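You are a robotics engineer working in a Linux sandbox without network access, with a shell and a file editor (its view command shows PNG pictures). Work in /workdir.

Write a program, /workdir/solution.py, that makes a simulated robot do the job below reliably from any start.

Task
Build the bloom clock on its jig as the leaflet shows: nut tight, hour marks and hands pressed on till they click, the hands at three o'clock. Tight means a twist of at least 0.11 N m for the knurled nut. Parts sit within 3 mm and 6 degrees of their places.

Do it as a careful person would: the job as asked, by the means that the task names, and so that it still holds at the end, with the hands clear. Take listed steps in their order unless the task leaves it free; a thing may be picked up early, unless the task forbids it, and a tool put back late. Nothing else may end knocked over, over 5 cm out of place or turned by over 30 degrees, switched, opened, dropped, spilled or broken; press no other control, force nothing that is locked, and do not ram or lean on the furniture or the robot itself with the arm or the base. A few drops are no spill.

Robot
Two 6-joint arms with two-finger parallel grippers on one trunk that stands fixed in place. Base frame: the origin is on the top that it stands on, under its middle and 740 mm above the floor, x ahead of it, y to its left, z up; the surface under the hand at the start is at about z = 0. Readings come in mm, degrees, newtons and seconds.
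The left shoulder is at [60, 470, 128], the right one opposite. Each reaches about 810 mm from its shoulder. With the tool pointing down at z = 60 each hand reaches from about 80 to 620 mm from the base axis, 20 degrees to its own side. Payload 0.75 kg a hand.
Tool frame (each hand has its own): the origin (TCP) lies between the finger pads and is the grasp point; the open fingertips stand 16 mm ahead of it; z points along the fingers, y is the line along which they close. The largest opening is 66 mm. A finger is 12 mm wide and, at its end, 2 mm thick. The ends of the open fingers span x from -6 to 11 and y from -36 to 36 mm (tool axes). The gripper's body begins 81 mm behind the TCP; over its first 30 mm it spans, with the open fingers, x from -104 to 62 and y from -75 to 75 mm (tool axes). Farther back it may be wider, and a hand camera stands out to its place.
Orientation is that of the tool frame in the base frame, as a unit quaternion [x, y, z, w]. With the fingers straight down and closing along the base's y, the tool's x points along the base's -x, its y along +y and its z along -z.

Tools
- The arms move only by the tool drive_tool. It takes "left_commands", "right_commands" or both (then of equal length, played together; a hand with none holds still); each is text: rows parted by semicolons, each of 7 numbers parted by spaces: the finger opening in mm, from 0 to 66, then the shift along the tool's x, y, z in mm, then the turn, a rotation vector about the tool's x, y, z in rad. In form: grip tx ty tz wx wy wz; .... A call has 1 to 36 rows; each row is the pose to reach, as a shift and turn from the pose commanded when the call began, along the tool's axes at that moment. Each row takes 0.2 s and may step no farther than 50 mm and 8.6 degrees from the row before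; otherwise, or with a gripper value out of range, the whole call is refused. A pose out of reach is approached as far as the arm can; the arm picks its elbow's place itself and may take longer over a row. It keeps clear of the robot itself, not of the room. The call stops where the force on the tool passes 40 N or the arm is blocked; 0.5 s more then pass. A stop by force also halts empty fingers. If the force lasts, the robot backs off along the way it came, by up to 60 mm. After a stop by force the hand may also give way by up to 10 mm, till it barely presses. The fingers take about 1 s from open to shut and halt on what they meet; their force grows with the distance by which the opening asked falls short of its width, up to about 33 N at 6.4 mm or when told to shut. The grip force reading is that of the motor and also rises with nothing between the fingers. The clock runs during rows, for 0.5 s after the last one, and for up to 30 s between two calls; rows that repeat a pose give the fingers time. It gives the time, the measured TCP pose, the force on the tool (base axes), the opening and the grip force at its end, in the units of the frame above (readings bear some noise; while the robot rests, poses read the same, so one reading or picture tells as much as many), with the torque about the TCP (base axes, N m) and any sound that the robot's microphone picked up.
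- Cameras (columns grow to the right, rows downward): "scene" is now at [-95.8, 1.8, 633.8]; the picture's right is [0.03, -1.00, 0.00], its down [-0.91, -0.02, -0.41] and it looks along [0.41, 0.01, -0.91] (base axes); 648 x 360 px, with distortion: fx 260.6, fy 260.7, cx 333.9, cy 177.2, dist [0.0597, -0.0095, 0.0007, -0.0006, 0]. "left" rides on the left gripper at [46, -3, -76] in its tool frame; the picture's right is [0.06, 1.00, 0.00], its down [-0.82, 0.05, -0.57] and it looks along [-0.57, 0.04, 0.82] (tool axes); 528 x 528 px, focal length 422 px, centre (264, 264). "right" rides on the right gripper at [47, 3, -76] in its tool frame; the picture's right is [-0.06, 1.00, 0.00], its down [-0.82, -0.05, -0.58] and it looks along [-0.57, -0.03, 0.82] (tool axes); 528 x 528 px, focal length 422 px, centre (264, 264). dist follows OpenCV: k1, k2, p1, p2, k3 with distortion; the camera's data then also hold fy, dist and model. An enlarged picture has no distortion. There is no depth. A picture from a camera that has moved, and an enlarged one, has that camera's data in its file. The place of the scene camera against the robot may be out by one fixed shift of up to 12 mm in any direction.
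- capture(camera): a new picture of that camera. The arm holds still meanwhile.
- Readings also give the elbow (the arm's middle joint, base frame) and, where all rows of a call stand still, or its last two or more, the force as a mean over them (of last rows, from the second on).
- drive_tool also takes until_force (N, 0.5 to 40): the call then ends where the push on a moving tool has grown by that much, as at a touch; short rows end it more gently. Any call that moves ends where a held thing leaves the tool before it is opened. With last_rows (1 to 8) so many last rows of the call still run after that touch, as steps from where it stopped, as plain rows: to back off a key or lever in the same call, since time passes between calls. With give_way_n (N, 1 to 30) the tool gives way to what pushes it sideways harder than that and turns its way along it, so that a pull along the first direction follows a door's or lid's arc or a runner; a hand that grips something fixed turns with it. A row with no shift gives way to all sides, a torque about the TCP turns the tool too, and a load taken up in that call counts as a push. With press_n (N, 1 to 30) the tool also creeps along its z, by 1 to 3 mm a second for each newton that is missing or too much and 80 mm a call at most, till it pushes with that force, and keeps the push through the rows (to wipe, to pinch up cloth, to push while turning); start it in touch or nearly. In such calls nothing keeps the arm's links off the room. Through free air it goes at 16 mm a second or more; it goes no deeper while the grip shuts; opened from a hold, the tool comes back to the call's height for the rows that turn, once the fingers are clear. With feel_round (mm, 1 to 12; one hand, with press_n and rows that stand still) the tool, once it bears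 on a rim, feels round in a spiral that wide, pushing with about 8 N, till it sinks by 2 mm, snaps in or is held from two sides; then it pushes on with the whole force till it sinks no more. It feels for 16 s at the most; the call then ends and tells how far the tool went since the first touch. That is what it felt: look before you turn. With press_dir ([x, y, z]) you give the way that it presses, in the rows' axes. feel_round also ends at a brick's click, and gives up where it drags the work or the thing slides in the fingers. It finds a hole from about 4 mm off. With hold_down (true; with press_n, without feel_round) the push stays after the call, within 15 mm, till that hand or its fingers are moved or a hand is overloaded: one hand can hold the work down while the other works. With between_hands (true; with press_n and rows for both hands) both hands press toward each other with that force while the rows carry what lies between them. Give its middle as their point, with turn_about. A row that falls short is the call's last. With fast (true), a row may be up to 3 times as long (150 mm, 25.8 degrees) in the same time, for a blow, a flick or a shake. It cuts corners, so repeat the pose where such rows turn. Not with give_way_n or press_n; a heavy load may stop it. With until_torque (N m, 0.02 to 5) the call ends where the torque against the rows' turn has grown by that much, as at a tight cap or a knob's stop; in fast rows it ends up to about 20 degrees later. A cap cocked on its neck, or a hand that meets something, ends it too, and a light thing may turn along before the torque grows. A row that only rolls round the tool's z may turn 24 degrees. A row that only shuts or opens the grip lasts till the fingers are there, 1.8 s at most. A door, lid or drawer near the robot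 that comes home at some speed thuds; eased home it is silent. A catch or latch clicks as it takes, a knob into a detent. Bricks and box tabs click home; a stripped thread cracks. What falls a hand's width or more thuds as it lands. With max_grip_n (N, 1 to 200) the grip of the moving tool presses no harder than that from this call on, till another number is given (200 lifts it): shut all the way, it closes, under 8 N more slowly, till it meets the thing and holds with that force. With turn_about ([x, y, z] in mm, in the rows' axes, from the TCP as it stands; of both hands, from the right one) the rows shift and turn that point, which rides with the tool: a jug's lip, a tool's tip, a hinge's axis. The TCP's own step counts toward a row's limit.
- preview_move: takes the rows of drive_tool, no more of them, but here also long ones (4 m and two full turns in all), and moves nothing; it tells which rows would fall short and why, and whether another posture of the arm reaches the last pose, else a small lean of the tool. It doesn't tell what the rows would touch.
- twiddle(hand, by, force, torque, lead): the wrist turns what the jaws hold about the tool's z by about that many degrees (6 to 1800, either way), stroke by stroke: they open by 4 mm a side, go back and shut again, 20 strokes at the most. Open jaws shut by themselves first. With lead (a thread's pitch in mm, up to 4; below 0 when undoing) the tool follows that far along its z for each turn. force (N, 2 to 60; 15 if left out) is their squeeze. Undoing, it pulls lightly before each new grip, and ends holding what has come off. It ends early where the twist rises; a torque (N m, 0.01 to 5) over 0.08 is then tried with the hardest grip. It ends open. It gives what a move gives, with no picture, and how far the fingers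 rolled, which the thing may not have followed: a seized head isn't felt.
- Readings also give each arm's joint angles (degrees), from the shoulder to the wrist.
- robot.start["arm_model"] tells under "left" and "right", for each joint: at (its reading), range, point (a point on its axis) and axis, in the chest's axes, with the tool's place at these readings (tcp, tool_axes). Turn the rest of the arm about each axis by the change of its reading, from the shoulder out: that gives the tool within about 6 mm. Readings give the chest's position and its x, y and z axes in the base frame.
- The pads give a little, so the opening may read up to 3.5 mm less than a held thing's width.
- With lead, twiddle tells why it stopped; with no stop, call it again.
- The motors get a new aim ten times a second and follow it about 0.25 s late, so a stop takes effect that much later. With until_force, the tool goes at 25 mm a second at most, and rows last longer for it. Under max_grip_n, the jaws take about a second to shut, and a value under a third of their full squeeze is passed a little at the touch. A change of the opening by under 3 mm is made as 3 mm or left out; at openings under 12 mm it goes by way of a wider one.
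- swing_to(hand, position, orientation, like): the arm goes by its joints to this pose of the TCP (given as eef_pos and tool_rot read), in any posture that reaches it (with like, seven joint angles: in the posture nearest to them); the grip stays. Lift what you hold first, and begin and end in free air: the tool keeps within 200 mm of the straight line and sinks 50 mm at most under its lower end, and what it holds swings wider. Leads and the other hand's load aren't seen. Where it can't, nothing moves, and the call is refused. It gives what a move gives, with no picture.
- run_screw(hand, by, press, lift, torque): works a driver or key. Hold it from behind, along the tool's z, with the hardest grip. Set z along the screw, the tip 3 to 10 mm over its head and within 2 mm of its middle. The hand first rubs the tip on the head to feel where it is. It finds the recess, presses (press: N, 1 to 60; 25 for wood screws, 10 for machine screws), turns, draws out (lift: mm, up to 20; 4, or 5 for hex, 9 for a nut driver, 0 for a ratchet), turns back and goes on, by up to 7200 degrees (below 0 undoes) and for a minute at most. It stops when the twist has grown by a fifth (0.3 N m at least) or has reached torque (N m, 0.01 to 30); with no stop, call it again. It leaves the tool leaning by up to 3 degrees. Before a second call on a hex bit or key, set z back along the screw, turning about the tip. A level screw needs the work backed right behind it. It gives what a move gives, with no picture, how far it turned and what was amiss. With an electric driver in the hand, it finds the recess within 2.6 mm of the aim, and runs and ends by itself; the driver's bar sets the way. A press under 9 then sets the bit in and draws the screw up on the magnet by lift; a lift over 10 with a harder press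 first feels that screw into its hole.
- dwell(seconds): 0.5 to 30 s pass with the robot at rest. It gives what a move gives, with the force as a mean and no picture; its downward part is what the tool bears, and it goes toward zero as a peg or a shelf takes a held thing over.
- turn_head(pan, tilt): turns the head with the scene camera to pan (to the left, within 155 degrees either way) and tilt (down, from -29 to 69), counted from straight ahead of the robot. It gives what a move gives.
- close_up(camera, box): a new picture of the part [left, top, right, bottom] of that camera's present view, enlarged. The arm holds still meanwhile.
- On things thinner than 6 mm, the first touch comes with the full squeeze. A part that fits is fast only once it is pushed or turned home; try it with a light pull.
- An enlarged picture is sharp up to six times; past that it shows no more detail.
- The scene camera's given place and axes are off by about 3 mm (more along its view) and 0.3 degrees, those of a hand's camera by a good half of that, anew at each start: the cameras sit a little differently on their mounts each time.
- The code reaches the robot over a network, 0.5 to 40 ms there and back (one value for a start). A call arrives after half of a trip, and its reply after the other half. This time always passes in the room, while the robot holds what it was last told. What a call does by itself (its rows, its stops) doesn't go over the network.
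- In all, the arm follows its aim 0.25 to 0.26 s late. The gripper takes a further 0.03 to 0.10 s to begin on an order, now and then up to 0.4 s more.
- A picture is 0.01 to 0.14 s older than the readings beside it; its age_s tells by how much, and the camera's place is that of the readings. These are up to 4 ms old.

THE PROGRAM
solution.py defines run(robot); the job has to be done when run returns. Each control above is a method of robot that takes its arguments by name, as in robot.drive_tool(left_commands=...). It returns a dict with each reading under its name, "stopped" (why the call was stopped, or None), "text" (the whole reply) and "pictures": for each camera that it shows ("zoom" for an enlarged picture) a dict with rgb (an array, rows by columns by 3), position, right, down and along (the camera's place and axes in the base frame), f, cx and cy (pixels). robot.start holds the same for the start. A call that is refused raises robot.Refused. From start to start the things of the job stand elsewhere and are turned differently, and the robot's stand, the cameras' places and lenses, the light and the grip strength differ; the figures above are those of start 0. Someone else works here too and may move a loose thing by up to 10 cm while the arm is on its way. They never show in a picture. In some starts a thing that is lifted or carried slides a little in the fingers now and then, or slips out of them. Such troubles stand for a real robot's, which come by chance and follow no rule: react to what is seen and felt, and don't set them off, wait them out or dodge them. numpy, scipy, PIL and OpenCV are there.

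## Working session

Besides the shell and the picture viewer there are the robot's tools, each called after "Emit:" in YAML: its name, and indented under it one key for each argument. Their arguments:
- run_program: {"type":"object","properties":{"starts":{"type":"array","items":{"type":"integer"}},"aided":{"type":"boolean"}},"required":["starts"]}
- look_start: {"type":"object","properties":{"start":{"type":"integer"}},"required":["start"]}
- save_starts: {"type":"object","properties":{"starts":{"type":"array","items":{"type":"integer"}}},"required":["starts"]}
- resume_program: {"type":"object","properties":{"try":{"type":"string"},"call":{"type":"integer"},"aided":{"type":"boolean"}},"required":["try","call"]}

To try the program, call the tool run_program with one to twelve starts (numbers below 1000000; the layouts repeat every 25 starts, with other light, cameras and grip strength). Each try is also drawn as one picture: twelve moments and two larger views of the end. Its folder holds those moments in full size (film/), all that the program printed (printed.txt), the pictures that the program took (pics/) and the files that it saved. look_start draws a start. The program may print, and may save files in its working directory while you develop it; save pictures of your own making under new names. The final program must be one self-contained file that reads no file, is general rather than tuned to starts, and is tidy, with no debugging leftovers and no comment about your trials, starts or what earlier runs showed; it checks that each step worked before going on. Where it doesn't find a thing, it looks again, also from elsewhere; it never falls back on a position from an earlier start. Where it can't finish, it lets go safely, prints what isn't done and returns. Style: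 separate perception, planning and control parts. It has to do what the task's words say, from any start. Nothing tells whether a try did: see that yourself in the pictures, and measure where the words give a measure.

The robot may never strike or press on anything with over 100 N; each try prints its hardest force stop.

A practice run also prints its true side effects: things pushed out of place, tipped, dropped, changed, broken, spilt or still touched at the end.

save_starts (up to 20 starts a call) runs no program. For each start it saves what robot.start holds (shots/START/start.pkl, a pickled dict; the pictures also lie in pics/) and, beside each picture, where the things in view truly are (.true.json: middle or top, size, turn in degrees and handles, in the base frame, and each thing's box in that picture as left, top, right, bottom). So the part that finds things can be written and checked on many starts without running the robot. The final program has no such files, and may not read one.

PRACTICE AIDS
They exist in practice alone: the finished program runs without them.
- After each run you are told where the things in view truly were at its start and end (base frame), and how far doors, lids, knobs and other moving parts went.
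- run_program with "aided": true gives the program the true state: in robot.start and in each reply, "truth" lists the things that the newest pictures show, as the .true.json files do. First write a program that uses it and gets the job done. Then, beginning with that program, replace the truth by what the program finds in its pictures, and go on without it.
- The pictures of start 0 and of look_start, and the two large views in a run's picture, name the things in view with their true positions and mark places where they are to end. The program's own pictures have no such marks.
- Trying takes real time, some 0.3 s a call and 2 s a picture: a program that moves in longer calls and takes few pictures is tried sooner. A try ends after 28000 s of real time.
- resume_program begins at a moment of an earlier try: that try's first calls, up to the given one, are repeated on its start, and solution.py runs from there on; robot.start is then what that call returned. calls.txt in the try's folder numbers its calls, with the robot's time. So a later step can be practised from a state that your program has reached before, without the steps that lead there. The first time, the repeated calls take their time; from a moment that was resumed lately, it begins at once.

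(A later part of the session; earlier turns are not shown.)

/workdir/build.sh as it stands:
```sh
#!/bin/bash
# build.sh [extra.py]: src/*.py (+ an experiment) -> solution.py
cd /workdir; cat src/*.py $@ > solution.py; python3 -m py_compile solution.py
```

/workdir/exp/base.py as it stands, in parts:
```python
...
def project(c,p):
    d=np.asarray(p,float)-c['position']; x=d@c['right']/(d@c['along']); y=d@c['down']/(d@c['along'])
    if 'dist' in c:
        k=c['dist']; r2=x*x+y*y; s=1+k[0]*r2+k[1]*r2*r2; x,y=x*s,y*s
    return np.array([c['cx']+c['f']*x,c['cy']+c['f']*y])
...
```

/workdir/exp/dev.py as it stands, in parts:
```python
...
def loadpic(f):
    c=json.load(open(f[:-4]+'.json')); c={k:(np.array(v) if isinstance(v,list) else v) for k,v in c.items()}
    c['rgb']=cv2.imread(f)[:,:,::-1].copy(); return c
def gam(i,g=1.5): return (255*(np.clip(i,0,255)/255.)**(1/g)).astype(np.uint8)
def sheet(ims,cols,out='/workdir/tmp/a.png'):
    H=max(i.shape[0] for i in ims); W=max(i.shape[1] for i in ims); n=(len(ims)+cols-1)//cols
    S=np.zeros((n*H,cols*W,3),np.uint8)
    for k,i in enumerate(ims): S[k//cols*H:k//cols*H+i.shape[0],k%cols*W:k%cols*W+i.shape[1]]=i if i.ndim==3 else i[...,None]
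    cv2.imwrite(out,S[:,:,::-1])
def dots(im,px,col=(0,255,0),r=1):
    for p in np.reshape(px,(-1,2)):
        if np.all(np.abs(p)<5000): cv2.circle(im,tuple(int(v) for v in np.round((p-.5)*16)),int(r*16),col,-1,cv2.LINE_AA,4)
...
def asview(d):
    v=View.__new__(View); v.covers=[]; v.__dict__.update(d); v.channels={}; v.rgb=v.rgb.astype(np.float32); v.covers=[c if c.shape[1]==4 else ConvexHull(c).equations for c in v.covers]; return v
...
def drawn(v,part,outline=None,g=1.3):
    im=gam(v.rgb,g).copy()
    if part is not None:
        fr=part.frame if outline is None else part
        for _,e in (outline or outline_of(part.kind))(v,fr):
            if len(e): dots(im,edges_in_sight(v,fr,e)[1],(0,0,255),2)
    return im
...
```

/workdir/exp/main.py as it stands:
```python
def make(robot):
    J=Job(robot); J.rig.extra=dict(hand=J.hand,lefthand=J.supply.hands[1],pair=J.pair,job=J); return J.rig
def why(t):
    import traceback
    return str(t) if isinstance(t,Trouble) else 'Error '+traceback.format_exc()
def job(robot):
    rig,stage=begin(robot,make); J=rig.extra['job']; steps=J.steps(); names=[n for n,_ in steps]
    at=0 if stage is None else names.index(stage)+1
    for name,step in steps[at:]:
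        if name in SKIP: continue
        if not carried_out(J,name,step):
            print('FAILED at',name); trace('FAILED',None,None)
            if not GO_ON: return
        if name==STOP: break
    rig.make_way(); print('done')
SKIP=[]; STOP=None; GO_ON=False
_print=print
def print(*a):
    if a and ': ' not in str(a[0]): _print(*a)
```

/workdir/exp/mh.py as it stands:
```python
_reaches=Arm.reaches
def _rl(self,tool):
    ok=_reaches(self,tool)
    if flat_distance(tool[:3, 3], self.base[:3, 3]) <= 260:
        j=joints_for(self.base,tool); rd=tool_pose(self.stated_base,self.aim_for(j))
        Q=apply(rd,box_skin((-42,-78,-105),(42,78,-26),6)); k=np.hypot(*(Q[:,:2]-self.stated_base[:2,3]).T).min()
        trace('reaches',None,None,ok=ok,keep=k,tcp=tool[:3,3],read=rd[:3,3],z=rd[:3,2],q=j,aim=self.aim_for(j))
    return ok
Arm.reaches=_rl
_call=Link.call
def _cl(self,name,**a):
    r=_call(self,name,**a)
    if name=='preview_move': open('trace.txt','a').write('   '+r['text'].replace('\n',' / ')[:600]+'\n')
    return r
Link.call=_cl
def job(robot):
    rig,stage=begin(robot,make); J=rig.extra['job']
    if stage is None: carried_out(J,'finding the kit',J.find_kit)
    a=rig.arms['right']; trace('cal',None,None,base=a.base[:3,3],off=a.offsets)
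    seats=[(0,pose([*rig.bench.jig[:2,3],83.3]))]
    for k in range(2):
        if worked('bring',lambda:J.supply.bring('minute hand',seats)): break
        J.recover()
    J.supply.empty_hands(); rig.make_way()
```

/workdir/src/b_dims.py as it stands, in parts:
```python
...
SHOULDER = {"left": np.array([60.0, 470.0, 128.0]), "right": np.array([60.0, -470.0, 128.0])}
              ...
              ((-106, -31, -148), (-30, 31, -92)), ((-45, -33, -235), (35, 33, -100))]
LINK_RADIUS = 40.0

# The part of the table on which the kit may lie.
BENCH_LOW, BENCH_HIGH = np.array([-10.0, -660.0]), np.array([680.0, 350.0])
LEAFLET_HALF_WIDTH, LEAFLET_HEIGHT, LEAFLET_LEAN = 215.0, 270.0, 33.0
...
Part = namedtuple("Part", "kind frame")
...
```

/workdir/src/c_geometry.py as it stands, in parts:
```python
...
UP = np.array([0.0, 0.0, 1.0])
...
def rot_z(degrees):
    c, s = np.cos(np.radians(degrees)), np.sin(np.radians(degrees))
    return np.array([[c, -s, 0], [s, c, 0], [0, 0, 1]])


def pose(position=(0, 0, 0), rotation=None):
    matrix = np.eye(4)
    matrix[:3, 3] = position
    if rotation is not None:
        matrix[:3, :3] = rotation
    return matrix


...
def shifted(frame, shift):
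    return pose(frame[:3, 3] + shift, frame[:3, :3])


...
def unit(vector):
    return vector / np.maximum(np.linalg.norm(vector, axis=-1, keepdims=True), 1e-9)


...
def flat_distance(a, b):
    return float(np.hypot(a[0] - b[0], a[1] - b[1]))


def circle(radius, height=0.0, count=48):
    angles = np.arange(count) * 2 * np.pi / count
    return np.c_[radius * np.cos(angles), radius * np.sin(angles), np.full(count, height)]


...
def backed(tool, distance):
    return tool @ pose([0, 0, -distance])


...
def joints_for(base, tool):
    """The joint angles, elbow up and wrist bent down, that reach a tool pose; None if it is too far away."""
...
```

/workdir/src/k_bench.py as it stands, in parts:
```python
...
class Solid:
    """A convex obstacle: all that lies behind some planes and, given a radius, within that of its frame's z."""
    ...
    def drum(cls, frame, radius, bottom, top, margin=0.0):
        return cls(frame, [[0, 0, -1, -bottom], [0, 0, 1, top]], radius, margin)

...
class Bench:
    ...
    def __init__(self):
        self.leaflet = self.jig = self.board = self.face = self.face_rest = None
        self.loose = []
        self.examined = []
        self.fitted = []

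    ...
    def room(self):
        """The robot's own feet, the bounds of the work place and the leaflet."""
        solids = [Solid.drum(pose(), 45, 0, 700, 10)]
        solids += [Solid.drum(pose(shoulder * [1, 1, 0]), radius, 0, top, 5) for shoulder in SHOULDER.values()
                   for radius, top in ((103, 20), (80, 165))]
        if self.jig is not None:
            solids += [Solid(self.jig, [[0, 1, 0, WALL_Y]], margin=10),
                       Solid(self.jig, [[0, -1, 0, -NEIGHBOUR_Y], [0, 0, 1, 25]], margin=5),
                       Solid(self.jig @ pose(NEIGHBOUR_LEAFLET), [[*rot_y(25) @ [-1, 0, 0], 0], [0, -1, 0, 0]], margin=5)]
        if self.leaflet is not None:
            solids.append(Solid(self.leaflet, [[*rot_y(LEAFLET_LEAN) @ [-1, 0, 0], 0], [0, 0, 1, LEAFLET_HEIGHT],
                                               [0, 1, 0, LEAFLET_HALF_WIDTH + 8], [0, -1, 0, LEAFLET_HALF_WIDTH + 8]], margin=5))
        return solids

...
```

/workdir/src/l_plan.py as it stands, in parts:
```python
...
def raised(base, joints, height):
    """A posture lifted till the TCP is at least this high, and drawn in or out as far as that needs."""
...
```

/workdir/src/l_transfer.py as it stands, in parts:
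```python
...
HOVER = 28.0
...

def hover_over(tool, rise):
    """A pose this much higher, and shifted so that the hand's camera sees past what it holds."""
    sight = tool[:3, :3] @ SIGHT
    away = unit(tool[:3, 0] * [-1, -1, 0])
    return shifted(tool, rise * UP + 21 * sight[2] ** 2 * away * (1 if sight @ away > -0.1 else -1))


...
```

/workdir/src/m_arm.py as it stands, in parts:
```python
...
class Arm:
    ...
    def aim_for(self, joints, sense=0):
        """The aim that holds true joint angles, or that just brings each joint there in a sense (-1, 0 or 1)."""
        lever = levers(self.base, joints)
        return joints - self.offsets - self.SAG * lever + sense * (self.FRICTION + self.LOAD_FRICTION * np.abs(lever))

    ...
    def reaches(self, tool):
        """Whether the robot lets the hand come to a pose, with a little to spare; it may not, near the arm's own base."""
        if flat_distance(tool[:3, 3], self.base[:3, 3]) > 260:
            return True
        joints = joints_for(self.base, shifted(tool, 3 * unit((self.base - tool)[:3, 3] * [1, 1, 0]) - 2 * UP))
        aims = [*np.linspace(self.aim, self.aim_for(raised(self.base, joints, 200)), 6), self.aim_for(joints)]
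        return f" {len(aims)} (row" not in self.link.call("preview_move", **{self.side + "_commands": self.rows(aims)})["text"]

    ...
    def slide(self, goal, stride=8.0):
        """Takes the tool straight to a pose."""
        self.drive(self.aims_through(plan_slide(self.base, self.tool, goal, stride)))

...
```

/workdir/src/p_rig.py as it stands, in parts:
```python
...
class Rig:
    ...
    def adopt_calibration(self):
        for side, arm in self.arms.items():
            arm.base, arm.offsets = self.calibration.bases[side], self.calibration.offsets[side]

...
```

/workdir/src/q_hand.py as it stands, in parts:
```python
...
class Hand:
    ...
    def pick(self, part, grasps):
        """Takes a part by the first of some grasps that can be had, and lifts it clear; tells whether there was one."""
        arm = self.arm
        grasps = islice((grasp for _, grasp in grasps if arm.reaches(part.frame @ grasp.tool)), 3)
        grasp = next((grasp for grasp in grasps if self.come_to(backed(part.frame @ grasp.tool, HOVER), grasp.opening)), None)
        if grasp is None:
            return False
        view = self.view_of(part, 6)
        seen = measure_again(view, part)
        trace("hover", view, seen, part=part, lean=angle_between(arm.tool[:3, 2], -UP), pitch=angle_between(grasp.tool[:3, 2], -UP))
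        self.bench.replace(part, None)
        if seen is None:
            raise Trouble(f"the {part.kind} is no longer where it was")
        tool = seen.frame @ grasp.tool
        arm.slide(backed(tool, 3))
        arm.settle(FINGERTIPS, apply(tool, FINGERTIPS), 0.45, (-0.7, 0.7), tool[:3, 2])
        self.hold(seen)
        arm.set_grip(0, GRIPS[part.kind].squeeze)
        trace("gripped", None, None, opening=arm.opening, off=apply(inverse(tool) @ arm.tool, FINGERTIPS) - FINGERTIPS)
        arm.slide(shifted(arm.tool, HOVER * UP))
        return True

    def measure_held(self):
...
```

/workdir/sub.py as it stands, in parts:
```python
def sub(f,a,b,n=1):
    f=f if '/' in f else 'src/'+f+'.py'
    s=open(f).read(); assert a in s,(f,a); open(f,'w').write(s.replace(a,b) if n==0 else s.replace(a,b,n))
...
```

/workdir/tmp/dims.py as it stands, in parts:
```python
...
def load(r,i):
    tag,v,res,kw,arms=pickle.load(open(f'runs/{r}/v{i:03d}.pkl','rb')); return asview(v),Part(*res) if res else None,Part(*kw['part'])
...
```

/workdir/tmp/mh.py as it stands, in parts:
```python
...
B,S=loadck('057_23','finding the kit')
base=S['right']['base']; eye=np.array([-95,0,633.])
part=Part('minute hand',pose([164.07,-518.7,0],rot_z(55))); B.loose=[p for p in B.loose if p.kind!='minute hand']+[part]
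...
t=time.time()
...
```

```bash
cd /workdir; cat src/p_rig.py src/j_calibration.py; cat sub.py; cat exp/dev.py | head -60; ls shots | head -50; ls ckpt | tail
```

```text
# ======================================================================================
# Control: arms and cameras together
# ======================================================================================

HEAD_POSES = [{"pan": -17, "tilt": 56}, {"pan": -10, "tilt": 60}, {"pan": -23, "tilt": 53}]


class Rig:
    """The robot with what it knows of itself and of the bench."""

    def __init__(self, robot):
        self.link = Link(robot)
        self.arms = {side: Arm(self.link, side) for side in SHOULDER}
        self.calibration = Calibration({side: arm.stated[:3, :3].T @ stated_frame(robot.start["pictures"][side])[:3, :3]
                                        for side, arm in self.arms.items()})
        self.cameras = Cameras(self.link, self.arms, self.calibration)
        self.bench = Bench()
        self.head_poses = cycle(HEAD_POSES)

    def travel(self, arm, goal, held=None, keep=25.0):
        """Takes an arm to a posture, round all that is known to stand on the bench."""
        if goal is None:
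            raise Trouble("a pose is out of reach")
        way = plan_way(self.bench.solids(), arm.base, arm.joints, goal, max(arm.opening, arm.grip), held, keep)
        if way:
            arm.follow(way)

    def park(self, arm):
        if np.abs(arm.joints - park_posture(arm.base)).max() > 8:
            self.travel(arm, park_posture(arm.base))

    def make_way(self, arm=None):
        """Parks each arm but this one."""
        for other in self.arms.values():
            if other is not arm:
                self.park(other)

    def set_up(self):
        """Finds out where the fixed things stand and how the arms and cameras truly sit."""
        self.calibration.forget()
        self.adopt_calibration()
        for arm in self.arms.values():
            arm.rest()
            self.park(arm)
            self.sight_fingertips(arm)
        self.link.call("turn_head", **next(self.head_poses))
        self.calibrate_scene()
        self.survey_fixtures()
        for arm in self.arms.values():
            self.calibrate(arm, 8)
        if flat_distance(self.locate_face()[1][:3, 3], self.bench.face[:3, 3]) > 2:
            raise Trouble("the face has been moved")
        self.survey_fixtures()

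    def survey_fixtures(self):
        view, bench = self.cameras.survey(), self.bench
        bench.jig = find_jig(view)
        bench.leaflet = None if bench.jig is None else find_leaflet(view, bench.jig)
        if bench.leaflet is None:
            raise Trouble("the jig or the leaflet is not to be seen")
        bench.board = find_board(view, bench.jig)
        bench.loose = find_parts(view, bench)

    def survey(self):
        """Looks over the bench anew; parts that were seen closely, or that are hidden now, are kept in mind."""
        self.make_way()
        view, bench = self.cameras.survey(), self.bench
        board = find_board(view, bench.jig)
        bench.board = bench.board if board is None else board
        bench.loose = [part for part in merged(bench, find_parts(view, bench), view.eye) if bench.lacks(part.kind)]
        trace("survey", None, None, n=[sum(part.kind == kind for part in bench.loose) for kind in PIECES], board=board if board is None else [*board[:2, 3], heading(board[:3, 0])])

    def adopt_calibration(self):
        for side, arm in self.arms.items():
            arm.base, arm.offsets = self.calibration.bases[side], self.calibration.offsets[side]

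    def calibrate_scene(self, levels=(FACE_THICKNESS, FACE_REST_TOP + FACE_THICKNESS)):
        """Shows the face to the scene camera; its painted side lies at one of these heights."""
        view, face = self.locate_face()
        self.calibration.add_face(face, min(levels, key=lambda level: abs(level - face[2, 3])))
        self.add_sighting("scene", view.stated, inverse(view.frame) @ face)

    def add_sighting(self, camera, stated, seen):
        self.calibration.add_sighting(camera, stated, seen)
        self.calibration.solve()
        self.adopt_calibration()
        self.bench.note_face(self.calibration.faces[-1])

    def find_face(self):
        self.make_way()
        self.bench.note_face(self.locate_face()[1])

    def locate_face(self):
        """A picture of the scene camera, and the face's pose in it."""
        for height in (FACE_REST_TOP + FACE_THICKNESS, FACE_THICKNESS):
            middle = spot_face(self.cameras.whole("scene"), [320, 40, height], 280)
            if middle is not None:
                view, guess = self.cameras.close("scene", middle, 115), pose(middle)
                variants = face_variants(view, guess, np.arange(-45, 45, 1.5), scales=(0.97, 1, 1.03))
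                face = fit_face(view, search_face(view, guess, 20, variants))
                face = face if face is None else face_upright(view, face)
                if face is not None:
                    return view, face
        raise Trouble("the face is not to be seen")

    def sight_fingertips(self, arm):
        views = [self.cameras.close(arm.side, apply(arm.tool, FINGERTIPS + [0, side * arm.opening / 2, 0]), 16) for side in (-1, 1)]
        for view in views:
            view.covers = []
        outline = partial(finger_outline, arm.opening)
        tool, share, _ = fit_outline(views, outline, arm.tool, (3, 3, 3, 0, 0, 0), (4, 2.5, 1.2, 0.6, 0.3))
        if share > 0.7:
            self.calibration.add_fingertips(arm.side, apply(inverse(views[0].frame) @ tool, FINGERTIPS))

    def calibrate(self, arm, count):
        """Shows the face to a hand's camera from several postures, keeping well clear while little is known."""
        known = sum(sighting.camera == arm.side for sighting in self.calibration.sightings)
        for joints in plan_face_looks(self.bench.solids(), arm.base, self.bench.face, count, 65 if known < 3 else 35):
            with suppress(Trouble):
                self.travel(arm, joints, keep=50 if known < 3 else 30)
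                known += self.sight_face(arm, known < 2)
        self.park(arm)
        if known < 4:
            raise Trouble(f"the {arm.side} hand's camera does not make out the face")

    def sight_face(self, arm, rough):
        guess = self.bench.face
        view = self.cameras.close(arm.side, guess[:3, 3], 150 if rough else 110)
        middle = spot_face(view, guess[:3, 3], 100)
        if middle is None:
            return False
        turn = swing_onto(guess[:3, 3] - view.eye, middle - view.eye)
        guess = pose(view.eye + turn @ (guess[:3, 3] - view.eye), turn @ guess[:3, :3])
        variants = face_variants(view, guess, np.arange(-9, 9.1, 1.5), (-6, -3, 0, 3, 6), np.arange(0.88, 1.13, 0.03))
        face = fit_face(view, search_face(view, guess, 15, variants))
        if face is not None:
            self.add_sighting(arm.side, arm.read, inverse(view.frame) @ face)
        return face is not None


# ======================================================================================
# Calibration: where the arms and the cameras truly are
# ======================================================================================

Sighting = namedtuple("Sighting", "camera stated seen place")


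class Calibration:
    """The errors of the joints' readings, the arms' bases and the cameras, fitted to sightings of the face and of the fingertips."""

    # How large the errors may be: of each arm's joints, of its base, of its camera, and of the scene camera.
    SPREADS = np.array([[2.5] * 6] * 2 + [[3.5, 3.5, 1.5, 0.35, 0.35, 0.05]] * 2 + [[1.2, 1.2, 2, 0.25, 0.25, 0.25]] * 2
                       + [[8, 8, 8, 0.3, 0.3, 0.3]])

    def __init__(self, mount_turns):
        self.stated_mounts = {side: pose(CAMERA_PLACE[side], mount_turns[side]) for side in SHOULDER}
        self.forget()

    def forget(self):
        self.errors = np.zeros_like(self.SPREADS)
        self.offsets, self.bases, self.mounts = self.meaning(self.errors)
        self.fingertips = {}
        self.faces = []
        self.heights = []
        self.sightings = []

    def meaning(self, errors):
        """Each arm's true joint angles less its read ones, its base, and each camera's pose in its tool's or stated frame."""
        bases = {side: pose(SHOULDER[side]) @ nudge(error) for side, error in zip(SHOULDER, errors[2:])}
        mounts = {side: self.stated_mounts[side] @ nudge(error) for side, error in zip(SHOULDER, errors[4:])}
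        return dict(zip(SHOULDER, errors)), bases, {**mounts, "scene": nudge(errors[6])}

    def add_face(self, face, height):
        """Starts a new place at which the face lies still, with its painted side at a known height."""
        self.faces.append(face)
        self.heights.append(height)

    def add_sighting(self, camera, stated, seen):
        """The face's pose as a camera sees it; `stated` is the scene camera's stated pose, or an arm's read joints."""
        self.sightings.append(Sighting(camera, stated, seen, len(self.faces) - 1))

    def add_fingertips(self, side, seen):
        """The point between the fingertips as that hand's camera sees it."""
        self.fingertips[side] = seen

    def solve(self):
        """Fits everything anew; each miss counts in units of its expected scatter."""
        def unpack(values):
            errors, changes = np.split(values.reshape(-1, 6), [len(self.errors)])
            return errors, [face @ nudge(change) for face, change in zip(self.faces, changes)]

        def misses(values):
            errors, faces = unpack(values)
            offsets, bases, mounts = self.meaning(errors)
            result = []
            for camera, stated, seen, place in self.sightings:
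                carrier = stated if camera == "scene" else tool_pose(bases[camera], stated + offsets[camera])
                expected = inverse(carrier @ mounts[camera]) @ faces[place]
                turn = np.degrees(cv2.Rodrigues(expected[:3, :3] @ seen[:3, :3].T)[0].ravel())
                miss = np.r_[(expected[:3, 3] - seen[:3, 3]) / (0.1 + 0.0006 * seen[2, 3]), turn / 0.08]
                result.append(miss / (1 + (miss @ miss / 40) ** 2) ** 0.125)
            result += [(apply(mounts[side], seen) - FINGERTIPS) / 0.2 for side, seen in self.fingertips.items()]
            result += [np.r_[face[:2, 2] / 0.002, (face[2, 3] - height) / 0.15] for face, height in zip(faces, self.heights)]
            return np.concatenate(result + [(errors / self.SPREADS).ravel()])

        start = np.r_[self.errors.ravel(), np.zeros(6 * len(self.faces))]
        fit = least_squares(misses, start, method="lm", max_nfev=5 * (len(start) + 1))
        self.errors, self.faces = unpack(fit.x)
        self.offsets, self.bases, self.mounts = self.meaning(self.errors)
def sub(f,a,b,n=1):
    f=f if '/' in f else 'src/'+f+'.py'
    s=open(f).read(); assert a in s,(f,a); open(f,'w').write(s.replace(a,b) if n==0 else s.replace(a,b,n))
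def between(f,a,b,new):
    f=f if '/' in f else 'src/'+f+'.py'
    s=open(f).read(); i=s.index(a); j=s.index(b,i) if b else len(s); open(f,'w').write(s[:i]+new+s[j:])
import glob,json,pickle,os,sys,time
for _f in sorted(glob.glob('/workdir/src/*.py')): exec(compile(open(_f).read(),_f,'exec'))
np.set_printoptions(precision=2, suppress=True, linewidth=200)
LOG=[]
def trace(*a,**k): pass
def loadpic(f):
    c=json.load(open(f[:-4]+'.json')); c={k:(np.array(v) if isinstance(v,list) else v) for k,v in c.items()}
    c['rgb']=cv2.imread(f)[:,:,::-1].copy(); return c
def gam(i,g=1.5): return (255*(np.clip(i,0,255)/255.)**(1/g)).astype(np.uint8)
def sheet(ims,cols,out='/workdir/tmp/a.png'):
    H=max(i.shape[0] for i in ims); W=max(i.shape[1] for i in ims); n=(len(ims)+cols-1)//cols
    S=np.zeros((n*H,cols*W,3),np.uint8)
    for k,i in enumerate(ims): S[k//cols*H:k//cols*H+i.shape[0],k%cols*W:k%cols*W+i.shape[1]]=i if i.ndim==3 else i[...,None]
    cv2.imwrite(out,S[:,:,::-1])
def dots(im,px,col=(0,255,0),r=1):
    for p in np.reshape(px,(-1,2)):
        if np.all(np.abs(p)<5000): cv2.circle(im,tuple(int(v) for v in np.round((p-.5)*16)),int(r*16),col,-1,cv2.LINE_AA,4)
def lastrun(start): return sorted(glob.glob(f'/workdir/runs/*_start{start}'))[-1]
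def asview(d):
    v=View.__new__(View); v.covers=[]; v.__dict__.update(d); v.channels={}; v.rgb=v.rgb.astype(np.float32); v.covers=[c if c.shape[1]==4 else ConvexHull(c).equations for c in v.covers]; return v
def fit_dims(views,model,x0,reaches,prior=None,show=None):
    """model(x,k,view)->list of (image, frame, edges); edges must keep their count"""
    x=np.array(x0,float)
    for reach in reaches:
        obs=[]
        for k,v in enumerate(views):
            for j,(im,fr,e) in enumerate(model(x,k,v)):
                f,n,h=measure_edges(v,im,fr,e,reach); obs.append((k,j,f,n/v.scale(apply(fr,e[0,0])),h>8))
        def res(x):
            M={k:model(x,k,v) for k,v in enumerate(views)}
            r=np.concatenate([((views[k].project(apply(M[k][j][1],M[k][j][2][:,0]))-f)*n).sum(1)[ok] for k,j,f,n,ok in obs])/(reach/8)
            return np.r_[r,(x-x0)/(prior if prior is not None else 100)]
        r=least_squares(res,x,loss='cauchy',max_nfev=15); x=r.x
    if show is not None:
        ims=[]
        for k,v in enumerate(views):
            im=gam(v.rgb,1.3).copy()
            for _,fr,e in model(x,k,v): dots(im,v.project(apply(fr,e[:,0])),(0,0,255),1)
            ims.append(im)
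        show.extend(ims)
    return x,np.median(np.abs(r.fun))*reach/8
def seg(a,b,n=10):
    a,b=np.array(a,float),np.array(b,float); t=(np.arange(n)+1.)/(n+1)
    return np.stack([a+t[:,None]*(b-a),np.tile(unit(b-a),(n,1))],1)
def drawn(v,part,outline=None,g=1.3):
    im=gam(v.rgb,g).copy()
    if part is not None:
        fr=part.frame if outline is None else part
        for _,e in (outline or outline_of(part.kind))(v,fr):
            if len(e): dots(im,edges_in_sight(v,fr,e)[1],(0,0,255),2)
    return im
def measure_edges(v,im,fr,e,reach):
    pts=apply(fr,e[:,0]); px=v.project(pts); al=unit(v.project(pts+.01*e[:,1]@fr[:3,:3].T)-px); n=al[:,::-1]*[-1,1]
    f,h=sharpest_steps(v,im,px,n,max(reach*v.scale(pts.mean(0)),3)); return f,n,np.where(v.shows(px,3)&~v.hidden(pts),h,-1)
def _fancy(x,memo):
    if isinstance(x,tuple) and x and isinstance(x[0],str) and x[0][:1]=='@':
        if x[2] not in memo: memo[x[2]]=globals()[x[0][1:]](*[_fancy(v,memo) for v in x[1]])
        return memo[x[2]]
    if isinstance(x,list): return [_fancy(v,memo) for v in x]
    if isinstance(x,dict): return {k:_fancy(v,memo) for k,v in x.items()}
0
1
10
11
12
13
14
15
16
17
18
19
2
3
4
5
6
7
8
9
050_start75_824_1016.3.pkl
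050_start75_82_132.2.pkl
050_start75_901_1126.6.pkl
050_start75_954_1190.0.pkl
051_start53_1085_1308.0.pkl
051_start53_1088_1314.1.pkl
052_start68_920_1155.3.pkl
052_start68_962_1199.4.pkl
053_start66_901_1131.4.pkl
057_start23_84_139.2.pkl
```

```bash
cd /workdir; ls runs; ls runs/057_start23 runs/057_start23/pics | head -60; cat runs/057_start23/trace.txt | head -30
```

```text
002_start0
003_start0
005_start0
006_start0
007_start0
007_start1
007_start2
007_start3
008_start0
008_start3
008_start8
009_start3
010_start0
011_start0
011_start3
012_start3
012_start7
013_start3
014_start3
015_start10
015_start13
015_start16
015_start2
015_start5
015_start7
016_start0
016_start1
017_start11
017_start12
017_start15
017_start3
017_start4
017_start6
017_start8
017_start9
018_start0
018_start3
018_start4
019_start0
019_start4
020_start0
020_start4
020_start7
021_start0
021_start4
021_start7
022_start0
023_start0
024_start0
025_start0
026_start0
027_start0
028_start0
029_start0
030_start0
031_start0
032_start0
033_start0
034_start0
035_start0
036_start0
036_start2
036_start4
036_start7
037_start4
038_start0
038_start1
038_start2
038_start3
038_start5
038_start6
038_start7
038_start8
039_start0
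040_start1
041_start2
042_start7
043_start0
043_start10
043_start11
043_start12
043_start13
043_start2
043_start8
043_start9
044_start14
044_start15
044_start16
044_start17
044_start18
044_start19
045_start3
045_start7
046_start26
046_start28
046_start29
046_start30
046_start31
046_start32
046_start39
046_start40
046_start41
046_start42
046_start43
046_start44
047_start50
047_start52
047_start55
047_start58
047_start59
047_start60
047_start61
047_start62
047_start63
047_start76
047_start78
047_start80
048_start50
049_start50
050_start51
050_start53
050_start54
050_start56
050_start57
050_start64
050_start65
050_start66
050_start67
050_start68
050_start69
050_start75
051_start53
052_start68
053_start66
054_start77
054_start79
054_start81
054_start82
054_start83
054_start84
054_start85
054_start86
054_start87
054_start88
054_start89
054_start90
055_start100
055_start111
055_start91
055_start92
055_start93
055_start94
056_start101
056_start102
056_start103
056_start104
056_start105
056_start106
056_start107
056_start20
056_start21
056_start22
056_start23
056_start24
057_start23
058_start23
059_start23
runs/057_start23:
calls.txt
drive.txt
film
film.png
pics
printed.txt
solution.py
tau.txt
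trace.txt
v000.pkl
v004.pkl
v007.pkl

runs/057_start23/pics:
000_left.json
000_left.png
000_right.json
000_right.png
000_scene.json
000_scene.png
003_zoom.json
003_zoom.png
004_zoom.json
004_zoom.png
008_zoom.json
008_zoom.png
009_zoom.json
009_zoom.png
011_scene.json
011_scene.png
012_zoom.json
012_zoom.png
013_scene.json
013_scene.png
014_zoom.json
014_zoom.png
015_zoom.json
015_zoom.png
016_zoom.json
016_zoom.png
017_zoom.json
017_zoom.png
018_zoom.json
018_zoom.png
019_zoom.json
019_zoom.png
020_zoom.json
020_zoom.png
021_zoom.json
021_zoom.png
022_zoom.json
022_zoom.png
023_zoom.json
023_zoom.png
024_zoom.json
024_zoom.png
025_zoom.json
025_zoom.png
026_zoom.json
  0 t=138 jig d=[-0.54 -0.15 -0.06] share=0.91
== checkpoint finding the kit call 84 t=139.2
  1 t=138 cal base=[  59.69 -466.96  127.66] off=[ 2.05  0.23 -0.35 -5.53  1.44  3.34]
  2 t=142 survey n=[8. 4. 1. 1. 1. 1. 1.] board=[ 411.65 -346.67   -4.42]
   every row is in reach
  3 t=142 reaches ok=1.0 keep=120.03 tcp=[ 195.99 -500.77   99.38] read=[ 204.95 -491.38   99.4 ] z=[-0.42  0.24 -0.88] q=[-14.6  -13.45 136.03   0.53  87.62   0.13] aim=[-16.65 -14.18 136.12   6.05  86.24  -3.21]
  4 t=147 examine minute hand [ 164.07 -518.7     0.  ] tilt 0.0 [(0.93, 'mi', 0), (0.93, 'mi', 0), (0.93, 'mi', 0), (0.59, 'ho', 0), ('free', 0.93, 0.93, (-0.6))] d=[-2.45  2.34  0.  ] [ 0.    0.   -2.49]
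  5 t=147 awkward p=[ 164.07 -518.7     0.  ] axis=[0. 0. 1.]
   every row is in reach
  6 t=147 reaches ok=1.0 keep=126.59 tcp=[ 142.67 -345.65   99.38] read=[ 133.97 -336.95  100.33] z=[-0.33 -0.34 -0.88] q=[ 57.21 -12.73 134.86  -1.13  87.54  -2.52] aim=[ 55.17 -13.48 134.94   4.39  86.16  -5.86]
  7 t=151 examine hour hand [ 116.27 -352.8     0.  ] tilt 0.0 [(0.88, 'ho', 0), (0.88, 'ho', 0), (0.88, 'ho', 0), (0.88, 'ho', 0), ('free', 0.88, 0.89, (0.1))] d=[-0.77 -0.08  0.  ] [0.   0.   0.22]
   right hand would fall short: row 7 (row 7: the arm would meet the robot's body; short by 87.0 mm and 2.0 degrees; another posture of the arm reaches the last pose)
  8 t=151 reaches ok=0.0 keep=101.59 tcp=[ 172.4  -521.73   17.76] read=[ 182.4  -514.68   17.02] z=[-0.33  0.23 -0.92] q=[-23.65  -6.94 148.38  -1.38  63.78  -2.85] aim=[-25.69  -7.64 148.54   4.14  62.38  -6.19]
   right hand would fall short: row 7 (row 7: the arm would meet the robot's body; short by 86.0 mm and 2.0 degrees; another posture of the arm reaches the last pose)
  9 t=151 reaches ok=0.0 keep=107.57 tcp=[ 173.63 -522.18   16.99] read=[ 183.49 -514.37   15.93] z=[-0.43  0.27 -0.86] q=[-23.27  -0.63 144.64  -1.56  68.21  -2.39] aim=[-25.31  -1.39 144.82   3.96  66.83  -5.73]
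   right hand would fall short: row 7 (row 7: the arm would meet the robot's body; short by 87.0 mm and 2.0 degrees; another posture of the arm reaches the last pose)
 10 t=151 reaches ok=0.0 keep=101.59 tcp=[ 172.4  -521.73   17.76] read=[ 182.4  -514.68   17.02] z=[-0.33  0.23 -0.92] q=[-23.65  -6.94 148.38  -1.38  63.78  -2.85] aim=[-25.69  -7.64 148.54   4.14  62.38  -6.19]
   right hand would fall short: row 7 (row 7: the arm would meet the robot's body; short by 87.0 mm and 2.0 degrees; another posture of the arm reaches the last pose)
 11 t=151 reaches ok=0.0 keep=113.76 tcp=[ 174.76 -522.59   16.01] read=[ 184.42 -514.11   14.7 ] z=[-0.52  0.31 -0.8 ] q=[-22.98   5.51 141.02  -1.69  72.69  -2.04] aim=[-25.02   4.68 141.22   3.83  71.32  -5.38]
   right hand would fall short: row 7 (row 7: the arm would meet the robot's body; short by 86.0 mm and 2.0 degrees; another posture of the arm reaches the last pose)
 12 t=151 reaches ok=0.0 keep=107.57 tcp=[ 173.63 -522.18   16.99] read=[ 183.49 -514.37   15.93] z=[-0.43  0.27 -0.86] q=[-23.27  -0.63 144.64  -1.56  68.21  -2.39] aim=[-25.31  -1.39 144.82   3.96  66.83  -5.73]
   right hand would fall short: row 7 (row 7: the arm would meet the robot's body; short by 87.0 mm and 2.0 degrees; another posture of the arm reaches the last pose)
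 13 t=151 reaches ok=0.0 keep=113.76 tcp=[ 174.76 -522.59   16.01] read=[ 184.42 -514.11   14.7 ] z=[-0.52  0.31 -0.8 ] q=[-22.98   5.51 141.02  -1.69  72.69  -2.04] aim=[-25.02   4.68 141.22   3.83  71.32  -5.38]
 14 t=168 survey n=[8. 4. 1. 1. 1. 1. 1.] board=[ 411.61 -346.65   -4.44]
 15 t=168 awkward p=[ 164.07 -518.7     0.  ] axis=[0. 0. 1.]
   right hand would fall short: row 7 (row 7: the arm would meet the robot's body; short by 88.0 mm and 2.0 degrees; another posture of the arm reaches the last pose)
 16 t=168 reaches ok=0.0 keep=101.59 tcp=[ 172.4  -521.73   17.76] read=[ 182.4  -514.68   17.02] z=[-0.33  0.23 -0.92] q=[-23.65  -6.94 148.38  -1.38  63.78  -2.85] aim=[-25.69  -7.64 148.54   4.14  62.38  -6.19]
   right hand would fall short: row 7 (row 7: the arm would meet the robot's body; short by 88.0 mm and 2.0 degrees; another posture of the arm reaches the last pose)
 17 t=168 reaches ok=0.0 keep=107.57 tcp=[ 173.63 -522.18   16.99] read=[ 183.49 -514.37   15.93] z=[-0.43  0.27 -0.86] q=[-23.27  -0.63 144.64  -1.56  68.21  -2.39] aim=[-25.31  -1.39 144.82   3.96  66.83  -5.73]
   right hand would fall short: row 7 (row 7: the arm would meet the robot's body; short by 88.0 mm and 2.0 degrees; another posture of the arm reaches the last pose)
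```

```bash
cd /workdir; cat > tmp/ed.py <<'E'
from sub import *
sub('m_arm','''        """Whether the robot lets the hand come to a pose, with a little to spare; it may not, near the arm's own base."""
        if flat_distance(tool[:3, 3], self.base[:3, 3]) > 260:
            return True
        joints = joints_for(self.base, shifted(tool, 3 * unit((self.base - tool)[:3, 3] * [1, 1, 0]) - 2 * UP))
        aims = [*np.linspace(self.aim, self.aim_for(raised(self.base, joints, 200)), 6), self.aim_for(joints)]
''','''        """Whether the robot lets the hand come to a pose along its axis, with a little to spare; it may not, near its own base."""
        if flat_distance(tool[:3, 3], self.base[:3, 3]) > 260:
            return True
        tool = shifted(tool, 3 * unit((self.base - tool)[:3, 3] * [1, 1, 0]) - 2 * UP)
        way = [joints_for(self.base, backed(tool, distance)) for distance in (2 * HOVER, HOVER, 0)]
        aims = [*np.linspace(self.aim, self.aim_for(raised(self.base, way[0], 200)), 6), *map(self.aim_for, way)]
''')
sub('q_hand','''        arm.slide(shifted(arm.tool, HOVER * UP))
        return True
''','''        arm.slide(lifted(arm.base, arm.tool))
        return True
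''')
sub('l_transfer','''def hover_over(tool, rise):''','''def lifted(base, tool):
    """Where a hand rises to with what it has taken: straight up, but back the way it came beside the arm's own base."""
    return backed(tool, HOVER) if flat_distance(tool[:3, 3], base[:3, 3]) < 150 else shifted(tool, HOVER * UP)


def hover_over(tool, rise):''')
sub('k_bench','''        self.leaflet = self.jig = self.board = self.face = self.face_rest = None
''','''        self.bases = [pose(shoulder) for shoulder in SHOULDER.values()]
        self.leaflet = self.jig = self.board = self.face = self.face_rest = None
''')
sub('k_bench','''        solids += [Solid.drum(pose(shoulder * [1, 1, 0]), radius, 0, top, 5) for shoulder in SHOULDER.values()
                   for radius, top in ((103, 20), (80, 165))]
''','''        plate = np.r_[np.c_[circle(1, 0, 8), np.full(8, FOOT_HALF)], [[0, 0, 1, FOOT_TOP]]]
        for foot in (pose(base[:3, 3] * [1, 1, 0]) for base in self.bases):
            solids += [Solid(foot, plate, margin=2), Solid.drum(foot, COLUMN_RADIUS, 0, COLUMN_TOP, 5)]
''')
sub('b_dims','''LINK_RADIUS = 40.0
''','''LINK_RADIUS = 40.0
# Each arm stands on an eight-sided plate.
FOOT_HALF, FOOT_TOP, COLUMN_RADIUS, COLUMN_TOP = 101.0, 14.0, 80.0, 165.0
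''')
sub('p_rig','''            arm.base, arm.offsets = self.calibration.bases[side], self.calibration.offsets[side]
''','''            arm.base, arm.offsets = self.calibration.bases[side], self.calibration.offsets[side]
        self.bench.bases = list(self.calibration.bases.values())
''')
E
PYTHONPATH=. python3 tmp/ed.py; grep -n "def circle" -A6 src/c_geometry.py; grep -n "may_lie_at" src/*.py; sed -n 60,100p exp/dev.py; python3 - <<'E'
exec(open('/workdir/exp/dev.py').read())
tag,v,res,kw,arms=pickle.load(open('runs/057_start23/v004.pkl','rb')); v=asview(v)
print(v.rgb.shape)
E
cat runs/057_start23/calls.txt | sed -n 85,100p | cut -c1-200; ls runs/057_start23/pics | tail -30
```

```text
96:def circle(radius, height=0.0, count=48):
97-    angles = np.arange(count) * 2 * np.pi / count
98-    return np.c_[radius * np.cos(angles), radius * np.sin(angles), np.full(count, height)]
99-
100-
101-def box_corners(low, high):
102-    return np.array(list(product(*zip(low, high))), float)
src/f_survey.py:151:    return [part for part in cases + others if bench.may_lie_at(part.frame[:3, 3])]
src/k_bench.py:125:    def may_lie_at(self, point):
    if isinstance(x,dict): return {k:_fancy(v,memo) for k,v in x.items()}
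    return x
def loadck(run,name):
    for f in glob.glob(f'/workdir/ckpt/{run.replace("_","_start")}_*.pkl'):
        ck=pickle.load(open(f,'rb'))
        if ck['name']==name:
            S=_fancy(ck['state'],{}); B=Bench(); B.__dict__.update(S['bench']); return B,S
(528, 528, 3)
85 142.2 s drive_tool
86 142.2 s capture
87 142.3 s close_up
88 142.3 s close_up
89 142.3 s close_up
90 142.4 s close_up
91 142.4 s close_up
92 142.4 s close_up
93 142.5 s close_up
94 142.5 s close_up
95 142.5 s close_up
96 142.6 s close_up
97 142.6 s close_up
98 142.7 s close_up
99 142.7 s close_up
100 142.7 s close_up
246_right.json
246_right.png
248_right.json
248_right.png
250_right.json
250_right.png
254_right.json
254_right.png
256_right.json
256_right.png
258_right.json
258_right.png
260_right.json
260_right.png
264_right.json
264_right.png
266_right.json
266_right.png
269_left.json
269_left.png
272_left.json
272_left.png
275_left.json
275_left.png
279_right.json
279_right.png
282_right.json
282_right.png
284_right.json
284_right.png
```

```bash
cd /workdir; python3 - <<'E'
exec(open('/workdir/exp/dev.py').read())
ims=[]
tag,v,res,kw,arms=pickle.load(open('runs/057_start23/v004.pkl','rb')); v=asview(v)
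im=drawn(v,Part(*res))
b=np.array([59.69,-466.96,0])
oc=circle(103/np.cos(np.pi/8),0,8)@rot_z(22.5).T
ring=np.concatenate([np.linspace(oc[i],oc[(i+1)%8],30) for i in range(8)])
dots(im,v.project(ring+b),(255,0,0),2); dots(im,v.project(ring+b+[0,0,16]),(0,255,0),2)
ims.append(im)
for f in sorted(glob.glob('runs/057_start23/pics/*_right.png')):
    c=loadpic(f); p=np.array([140,-490,0])-c['position']; z=p@c['along']
    if z>0 and abs(p@c['right']/z)<.5 and abs(p@c['down']/z)<.5: print(f,z); ims.append(gam(c['rgb'],1.6))
sheet(ims[:4],2)
E
```

```text
runs/057_start23/pics/167_right.png 282.67852
runs/057_start23/pics/193_right.png 298.29624
runs/057_start23/pics/254_right.png 284.33082
runs/057_start23/pics/279_right.png 297.66453
```

View /workdir/tmp/a.png

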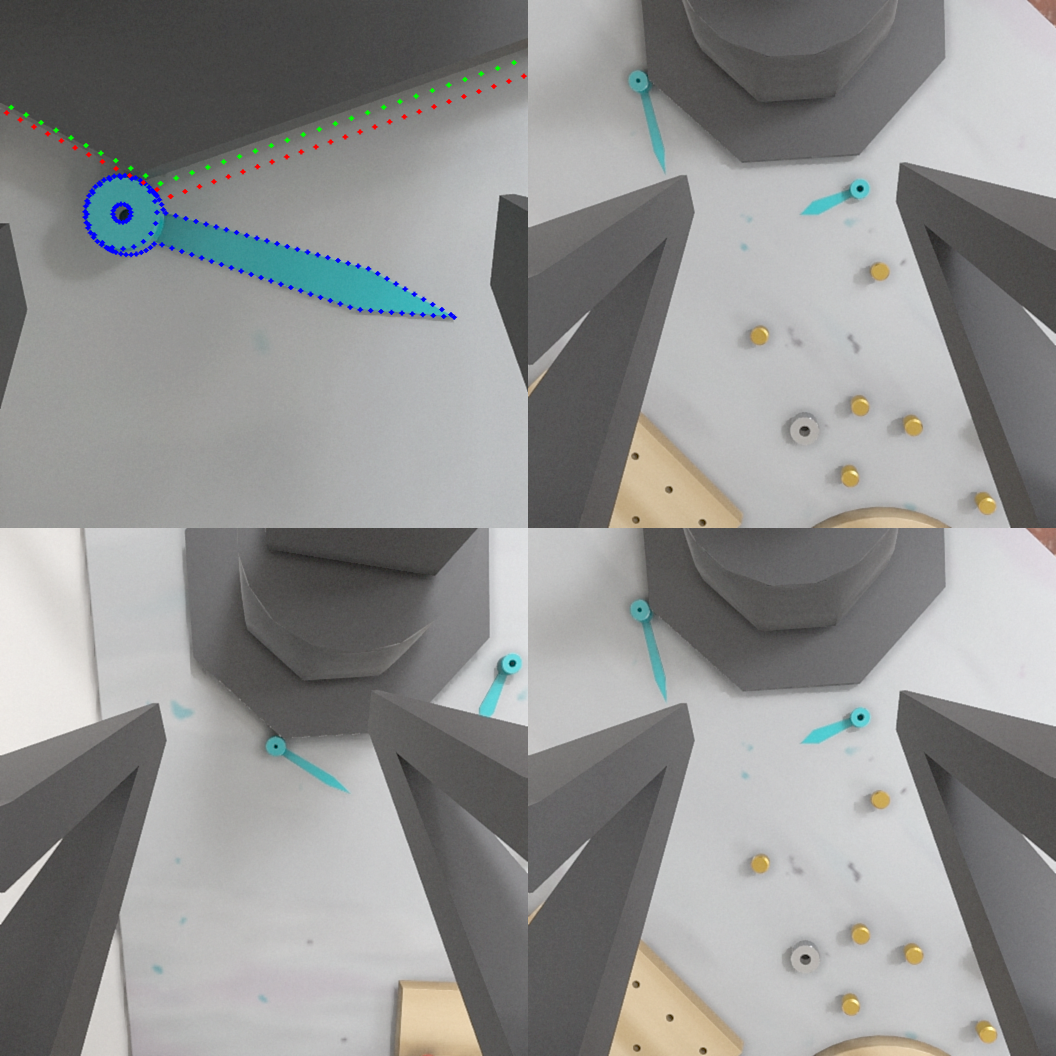

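```bash
cd /workdir; sed -i 's/= 101.0, 14.0, 80.0, 165.0/= 101.0, 20.0, 80.0, 165.0/' src/b_dims.py; sed -i "s/^base=S\['right'\]\['base'\];/B.bases=[S[s]['base'] for s in SHOULDER]; base=S['right']['base'];/" tmp/mh.py; python3 tmp/mh.py; cat >> exp/mh.py <<'E'
_begin=begin
def begin(robot,make=None):
    rig,st=_begin(robot,make); rig.adopt_calibration() if st else None
    return rig,st
E
python3 - <<'E'
import json,glob,numpy as np
for f in sorted(glob.glob('/workdir/shots/*/*scene*.true.json')+glob.glob('/workdir/shots/*/pics/*scene*.true.json')):
    d=json.load(open(f)); T=d if isinstance(d,list) else d.get('things',d)
    r=sorted((round(np.hypot(*(np.array(t.get('middle',t.get('top',[0,0,0])))[:2]-[60,-470]))),t['name']) for t in T)
    print(f.split('/')[3],r[:3])
E
```

```text
final
relay
4.7 26 z [-0.4   0.14 -0.91] [-24.  -7. 148.  -1.  64.  -3.] r 125.3 [137, 140, 141, 140, 137] clear 0.8
6.0 26 z [-0.5   0.18 -0.85] [-23.  -1. 145.  -2.  68.  -2.] r 126.6 [141, 144, 145, 144, 141] clear 0.9
7.4 26 z [-0.59  0.22 -0.78] [-23.   6. 141.  -2.  73.  -2.] r 127.8 [145, 148, 149, 148, 145] clear 1.1
rough
13.998693943023682
0 [(474, 'clock movement'), (474, 'hour hand'), (474, 'knurled nut')]
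1 [(474, 'clock movement'), (474, 'knurled nut'), (474, 'large hour mark')]
10 [(474, 'clock movement'), (474, 'hour hand'), (474, 'knurled nut')]
11 [(474, 'clock movement'), (474, 'hour hand'), (474, 'knurled nut')]
12 [(474, 'clock movement'), (474, 'hour hand'), (474, 'knurled nut')]
13 [(474, 'clock movement'), (474, 'hour hand'), (474, 'knurled nut')]
14 [(474, 'clock movement'), (474, 'hour hand'), (474, 'knurled nut')]
15 [(474, 'clock movement'), (474, 'knurled nut'), (474, 'large hour mark')]
16 [(474, 'clock movement'), (474, 'hour hand'), (474, 'knurled nut')]
17 [(474, 'clock movement'), (474, 'hour hand'), (474, 'knurled nut')]
18 [(474, 'clock movement'), (474, 'knurled nut'), (474, 'large hour mark')]
19 [(474, 'clock movement'), (474, 'hour hand'), (474, 'knurled nut')]
2 [(474, 'clock movement'), (474, 'knurled nut'), (474, 'large hour mark')]
3 [(474, 'clock movement'), (474, 'hour hand'), (474, 'knurled nut')]
4 [(474, 'clock movement'), (474, 'knurled nut'), (474, 'large hour mark')]
5 [(474, 'clock movement'), (474, 'knurled nut'), (474, 'large hour mark')]
6 [(474, 'clock movement'), (474, 'hour hand'), (474, 'knurled nut')]
7 [(474, 'clock movement'), (474, 'knurled nut'), (474, 'large hour mark')]
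8 [(474, 'clock movement'), (474, 'knurled nut'), (474, 'large hour mark')]
9 [(474, 'clock movement'), (474, 'hour hand'), (474, 'knurled nut')]
```

```bash
cd /workdir; f=$(ls shots/0/*scene*.true.json shots/0/pics/*scene*.true.json 2>/dev/null | head -1); head -c 700 $f; echo; ./build.sh exp/trace.py exp/main.py exp/mh.py
```

```text
{"time_s": 0.0, "things": [{"name": "clock movement", "centre": [197.0, -165.0, 25.0], "size": [56.0, 56.0, 50.0], "yaw": 7.0, "tilt": 0, "foot_top_z": [0.0, 50.0], "box": [388, 160, 415, 184]}, {"name": "rubber washer", "centre": [353.0, -357.0, 23.0], "size": [26.0, 26.0, 3.0], "yaw": -90.0, "tilt": 0, "foot_top_z": [21.0, 24.0], "box": [463, 115, 473, 123]}, {"name": "painted clock face", "centre": [250.0, 177.0, 48.0], "size": [180.0, 180.0, 6.0], "yaw": -124.0, "tilt": 0, "foot_top_z": [45.0, 51.0], "box": [231, 114, 303, 176]}, {"name": "knurled nut", "centre": [252.0, -284.0, 5.0], "size": [22.0, 22.0, 9.0], "yaw": -14.0, "tilt": 0, "foot_top_z": [0.0, 9.0], "box": [438, 150, 448, 159
```

Emit:
resume_program:
  try: "057_start23"
  call: 84

```text
start 23: the program ran to its end; ended at 234 s after 78 calls; force stops 0; side effects: none; picture: runs/060_start23/film.png
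truly, at the start (base frame, mm): clock movement middle [162.0, -142.0, 25.0], turned 5.0 degrees; rubber washer middle [408.0, -421.0, 23.0], turned -95.0 degrees; painted clock face middle [307.0, 114.0, 48.0], turned -99.0 degrees; knurled nut middle [279.0, -262.0, 5.0], turned 157.0 degrees; large hour mark middle [444.0, -214.0, 7.0], turned 172.0 degrees; small hour mark middle [409.0, -219.0, 7.0], turned -94.0 degrees; large hour mark middle [453.0, -314.0, 14.0], turned -95.0 degrees; small hour mark middle [154.0, -302.0, 7.0], turned 71.0 degrees; large hour mark middle [450.0, -350.0, 14.0], turned -95.0 degrees; small hour mark middle [237.0, -245.0, 7.0], turned -93.0 degrees; large hour mark middle [447.0, -386.0, 14.0], turned -95.0 degrees; small hour mark middle [411.0, -383.0, 14.0], turned -95.0 degrees; hour hand middle [138.0, -360.0, 4.0], turned -25.0 degrees; minute hand middle [185.0, -494.0, 4.0], turned -35.0 degrees; oak frame strip middle [358.0, 465.0, 11.0], turned 0.0 degrees; oak frame strip middle [362.0, 413.0, 11.0], turned -179.0 degrees
truly, at the end (base frame, mm): clock movement middle [162.0, -142.0, 25.0], turned 5.0 degrees; rubber washer middle [408.0, -421.0, 23.0], turned -95.0 degrees; painted clock face middle [307.0, 114.0, 48.0], turned -99.0 degrees; knurled nut middle [279.0, -262.0, 5.0], turned 157.0 degrees; large hour mark middle [444.0, -214.0, 7.0], turned 172.0 degrees; small hour mark middle [409.0, -219.0, 7.0], turned -94.0 degrees; small hour mark middle [283.0, -214.0, 7.0], turned -117.0 degrees; large hour mark middle [453.0, -314.0, 14.0], turned -95.0 degrees; small hour mark middle [154.0, -302.0, 7.0], turned 71.0 degrees; large hour mark middle [450.0, -350.0, 14.0], turned -95.0 degrees;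 large hour mark middle [447.0, -386.0, 14.0], turned -95.0 degrees; small hour mark middle [411.0, -383.0, 14.0], turned -95.0 degrees; hour hand middle [138.0, -360.0, 4.0], turned -25.0 degrees; minute hand middle [312.0, -341.0, 4.0], turned 180.0 degrees; oak frame strip middle [358.0, 361.0, 11.0], turned -1.0 degrees; oak frame strip middle [362.0, 413.0, 11.0], turned -179.0 degrees
resumed /workdir/ckpt/057_start23_84_139.2.pkl 139.2
```

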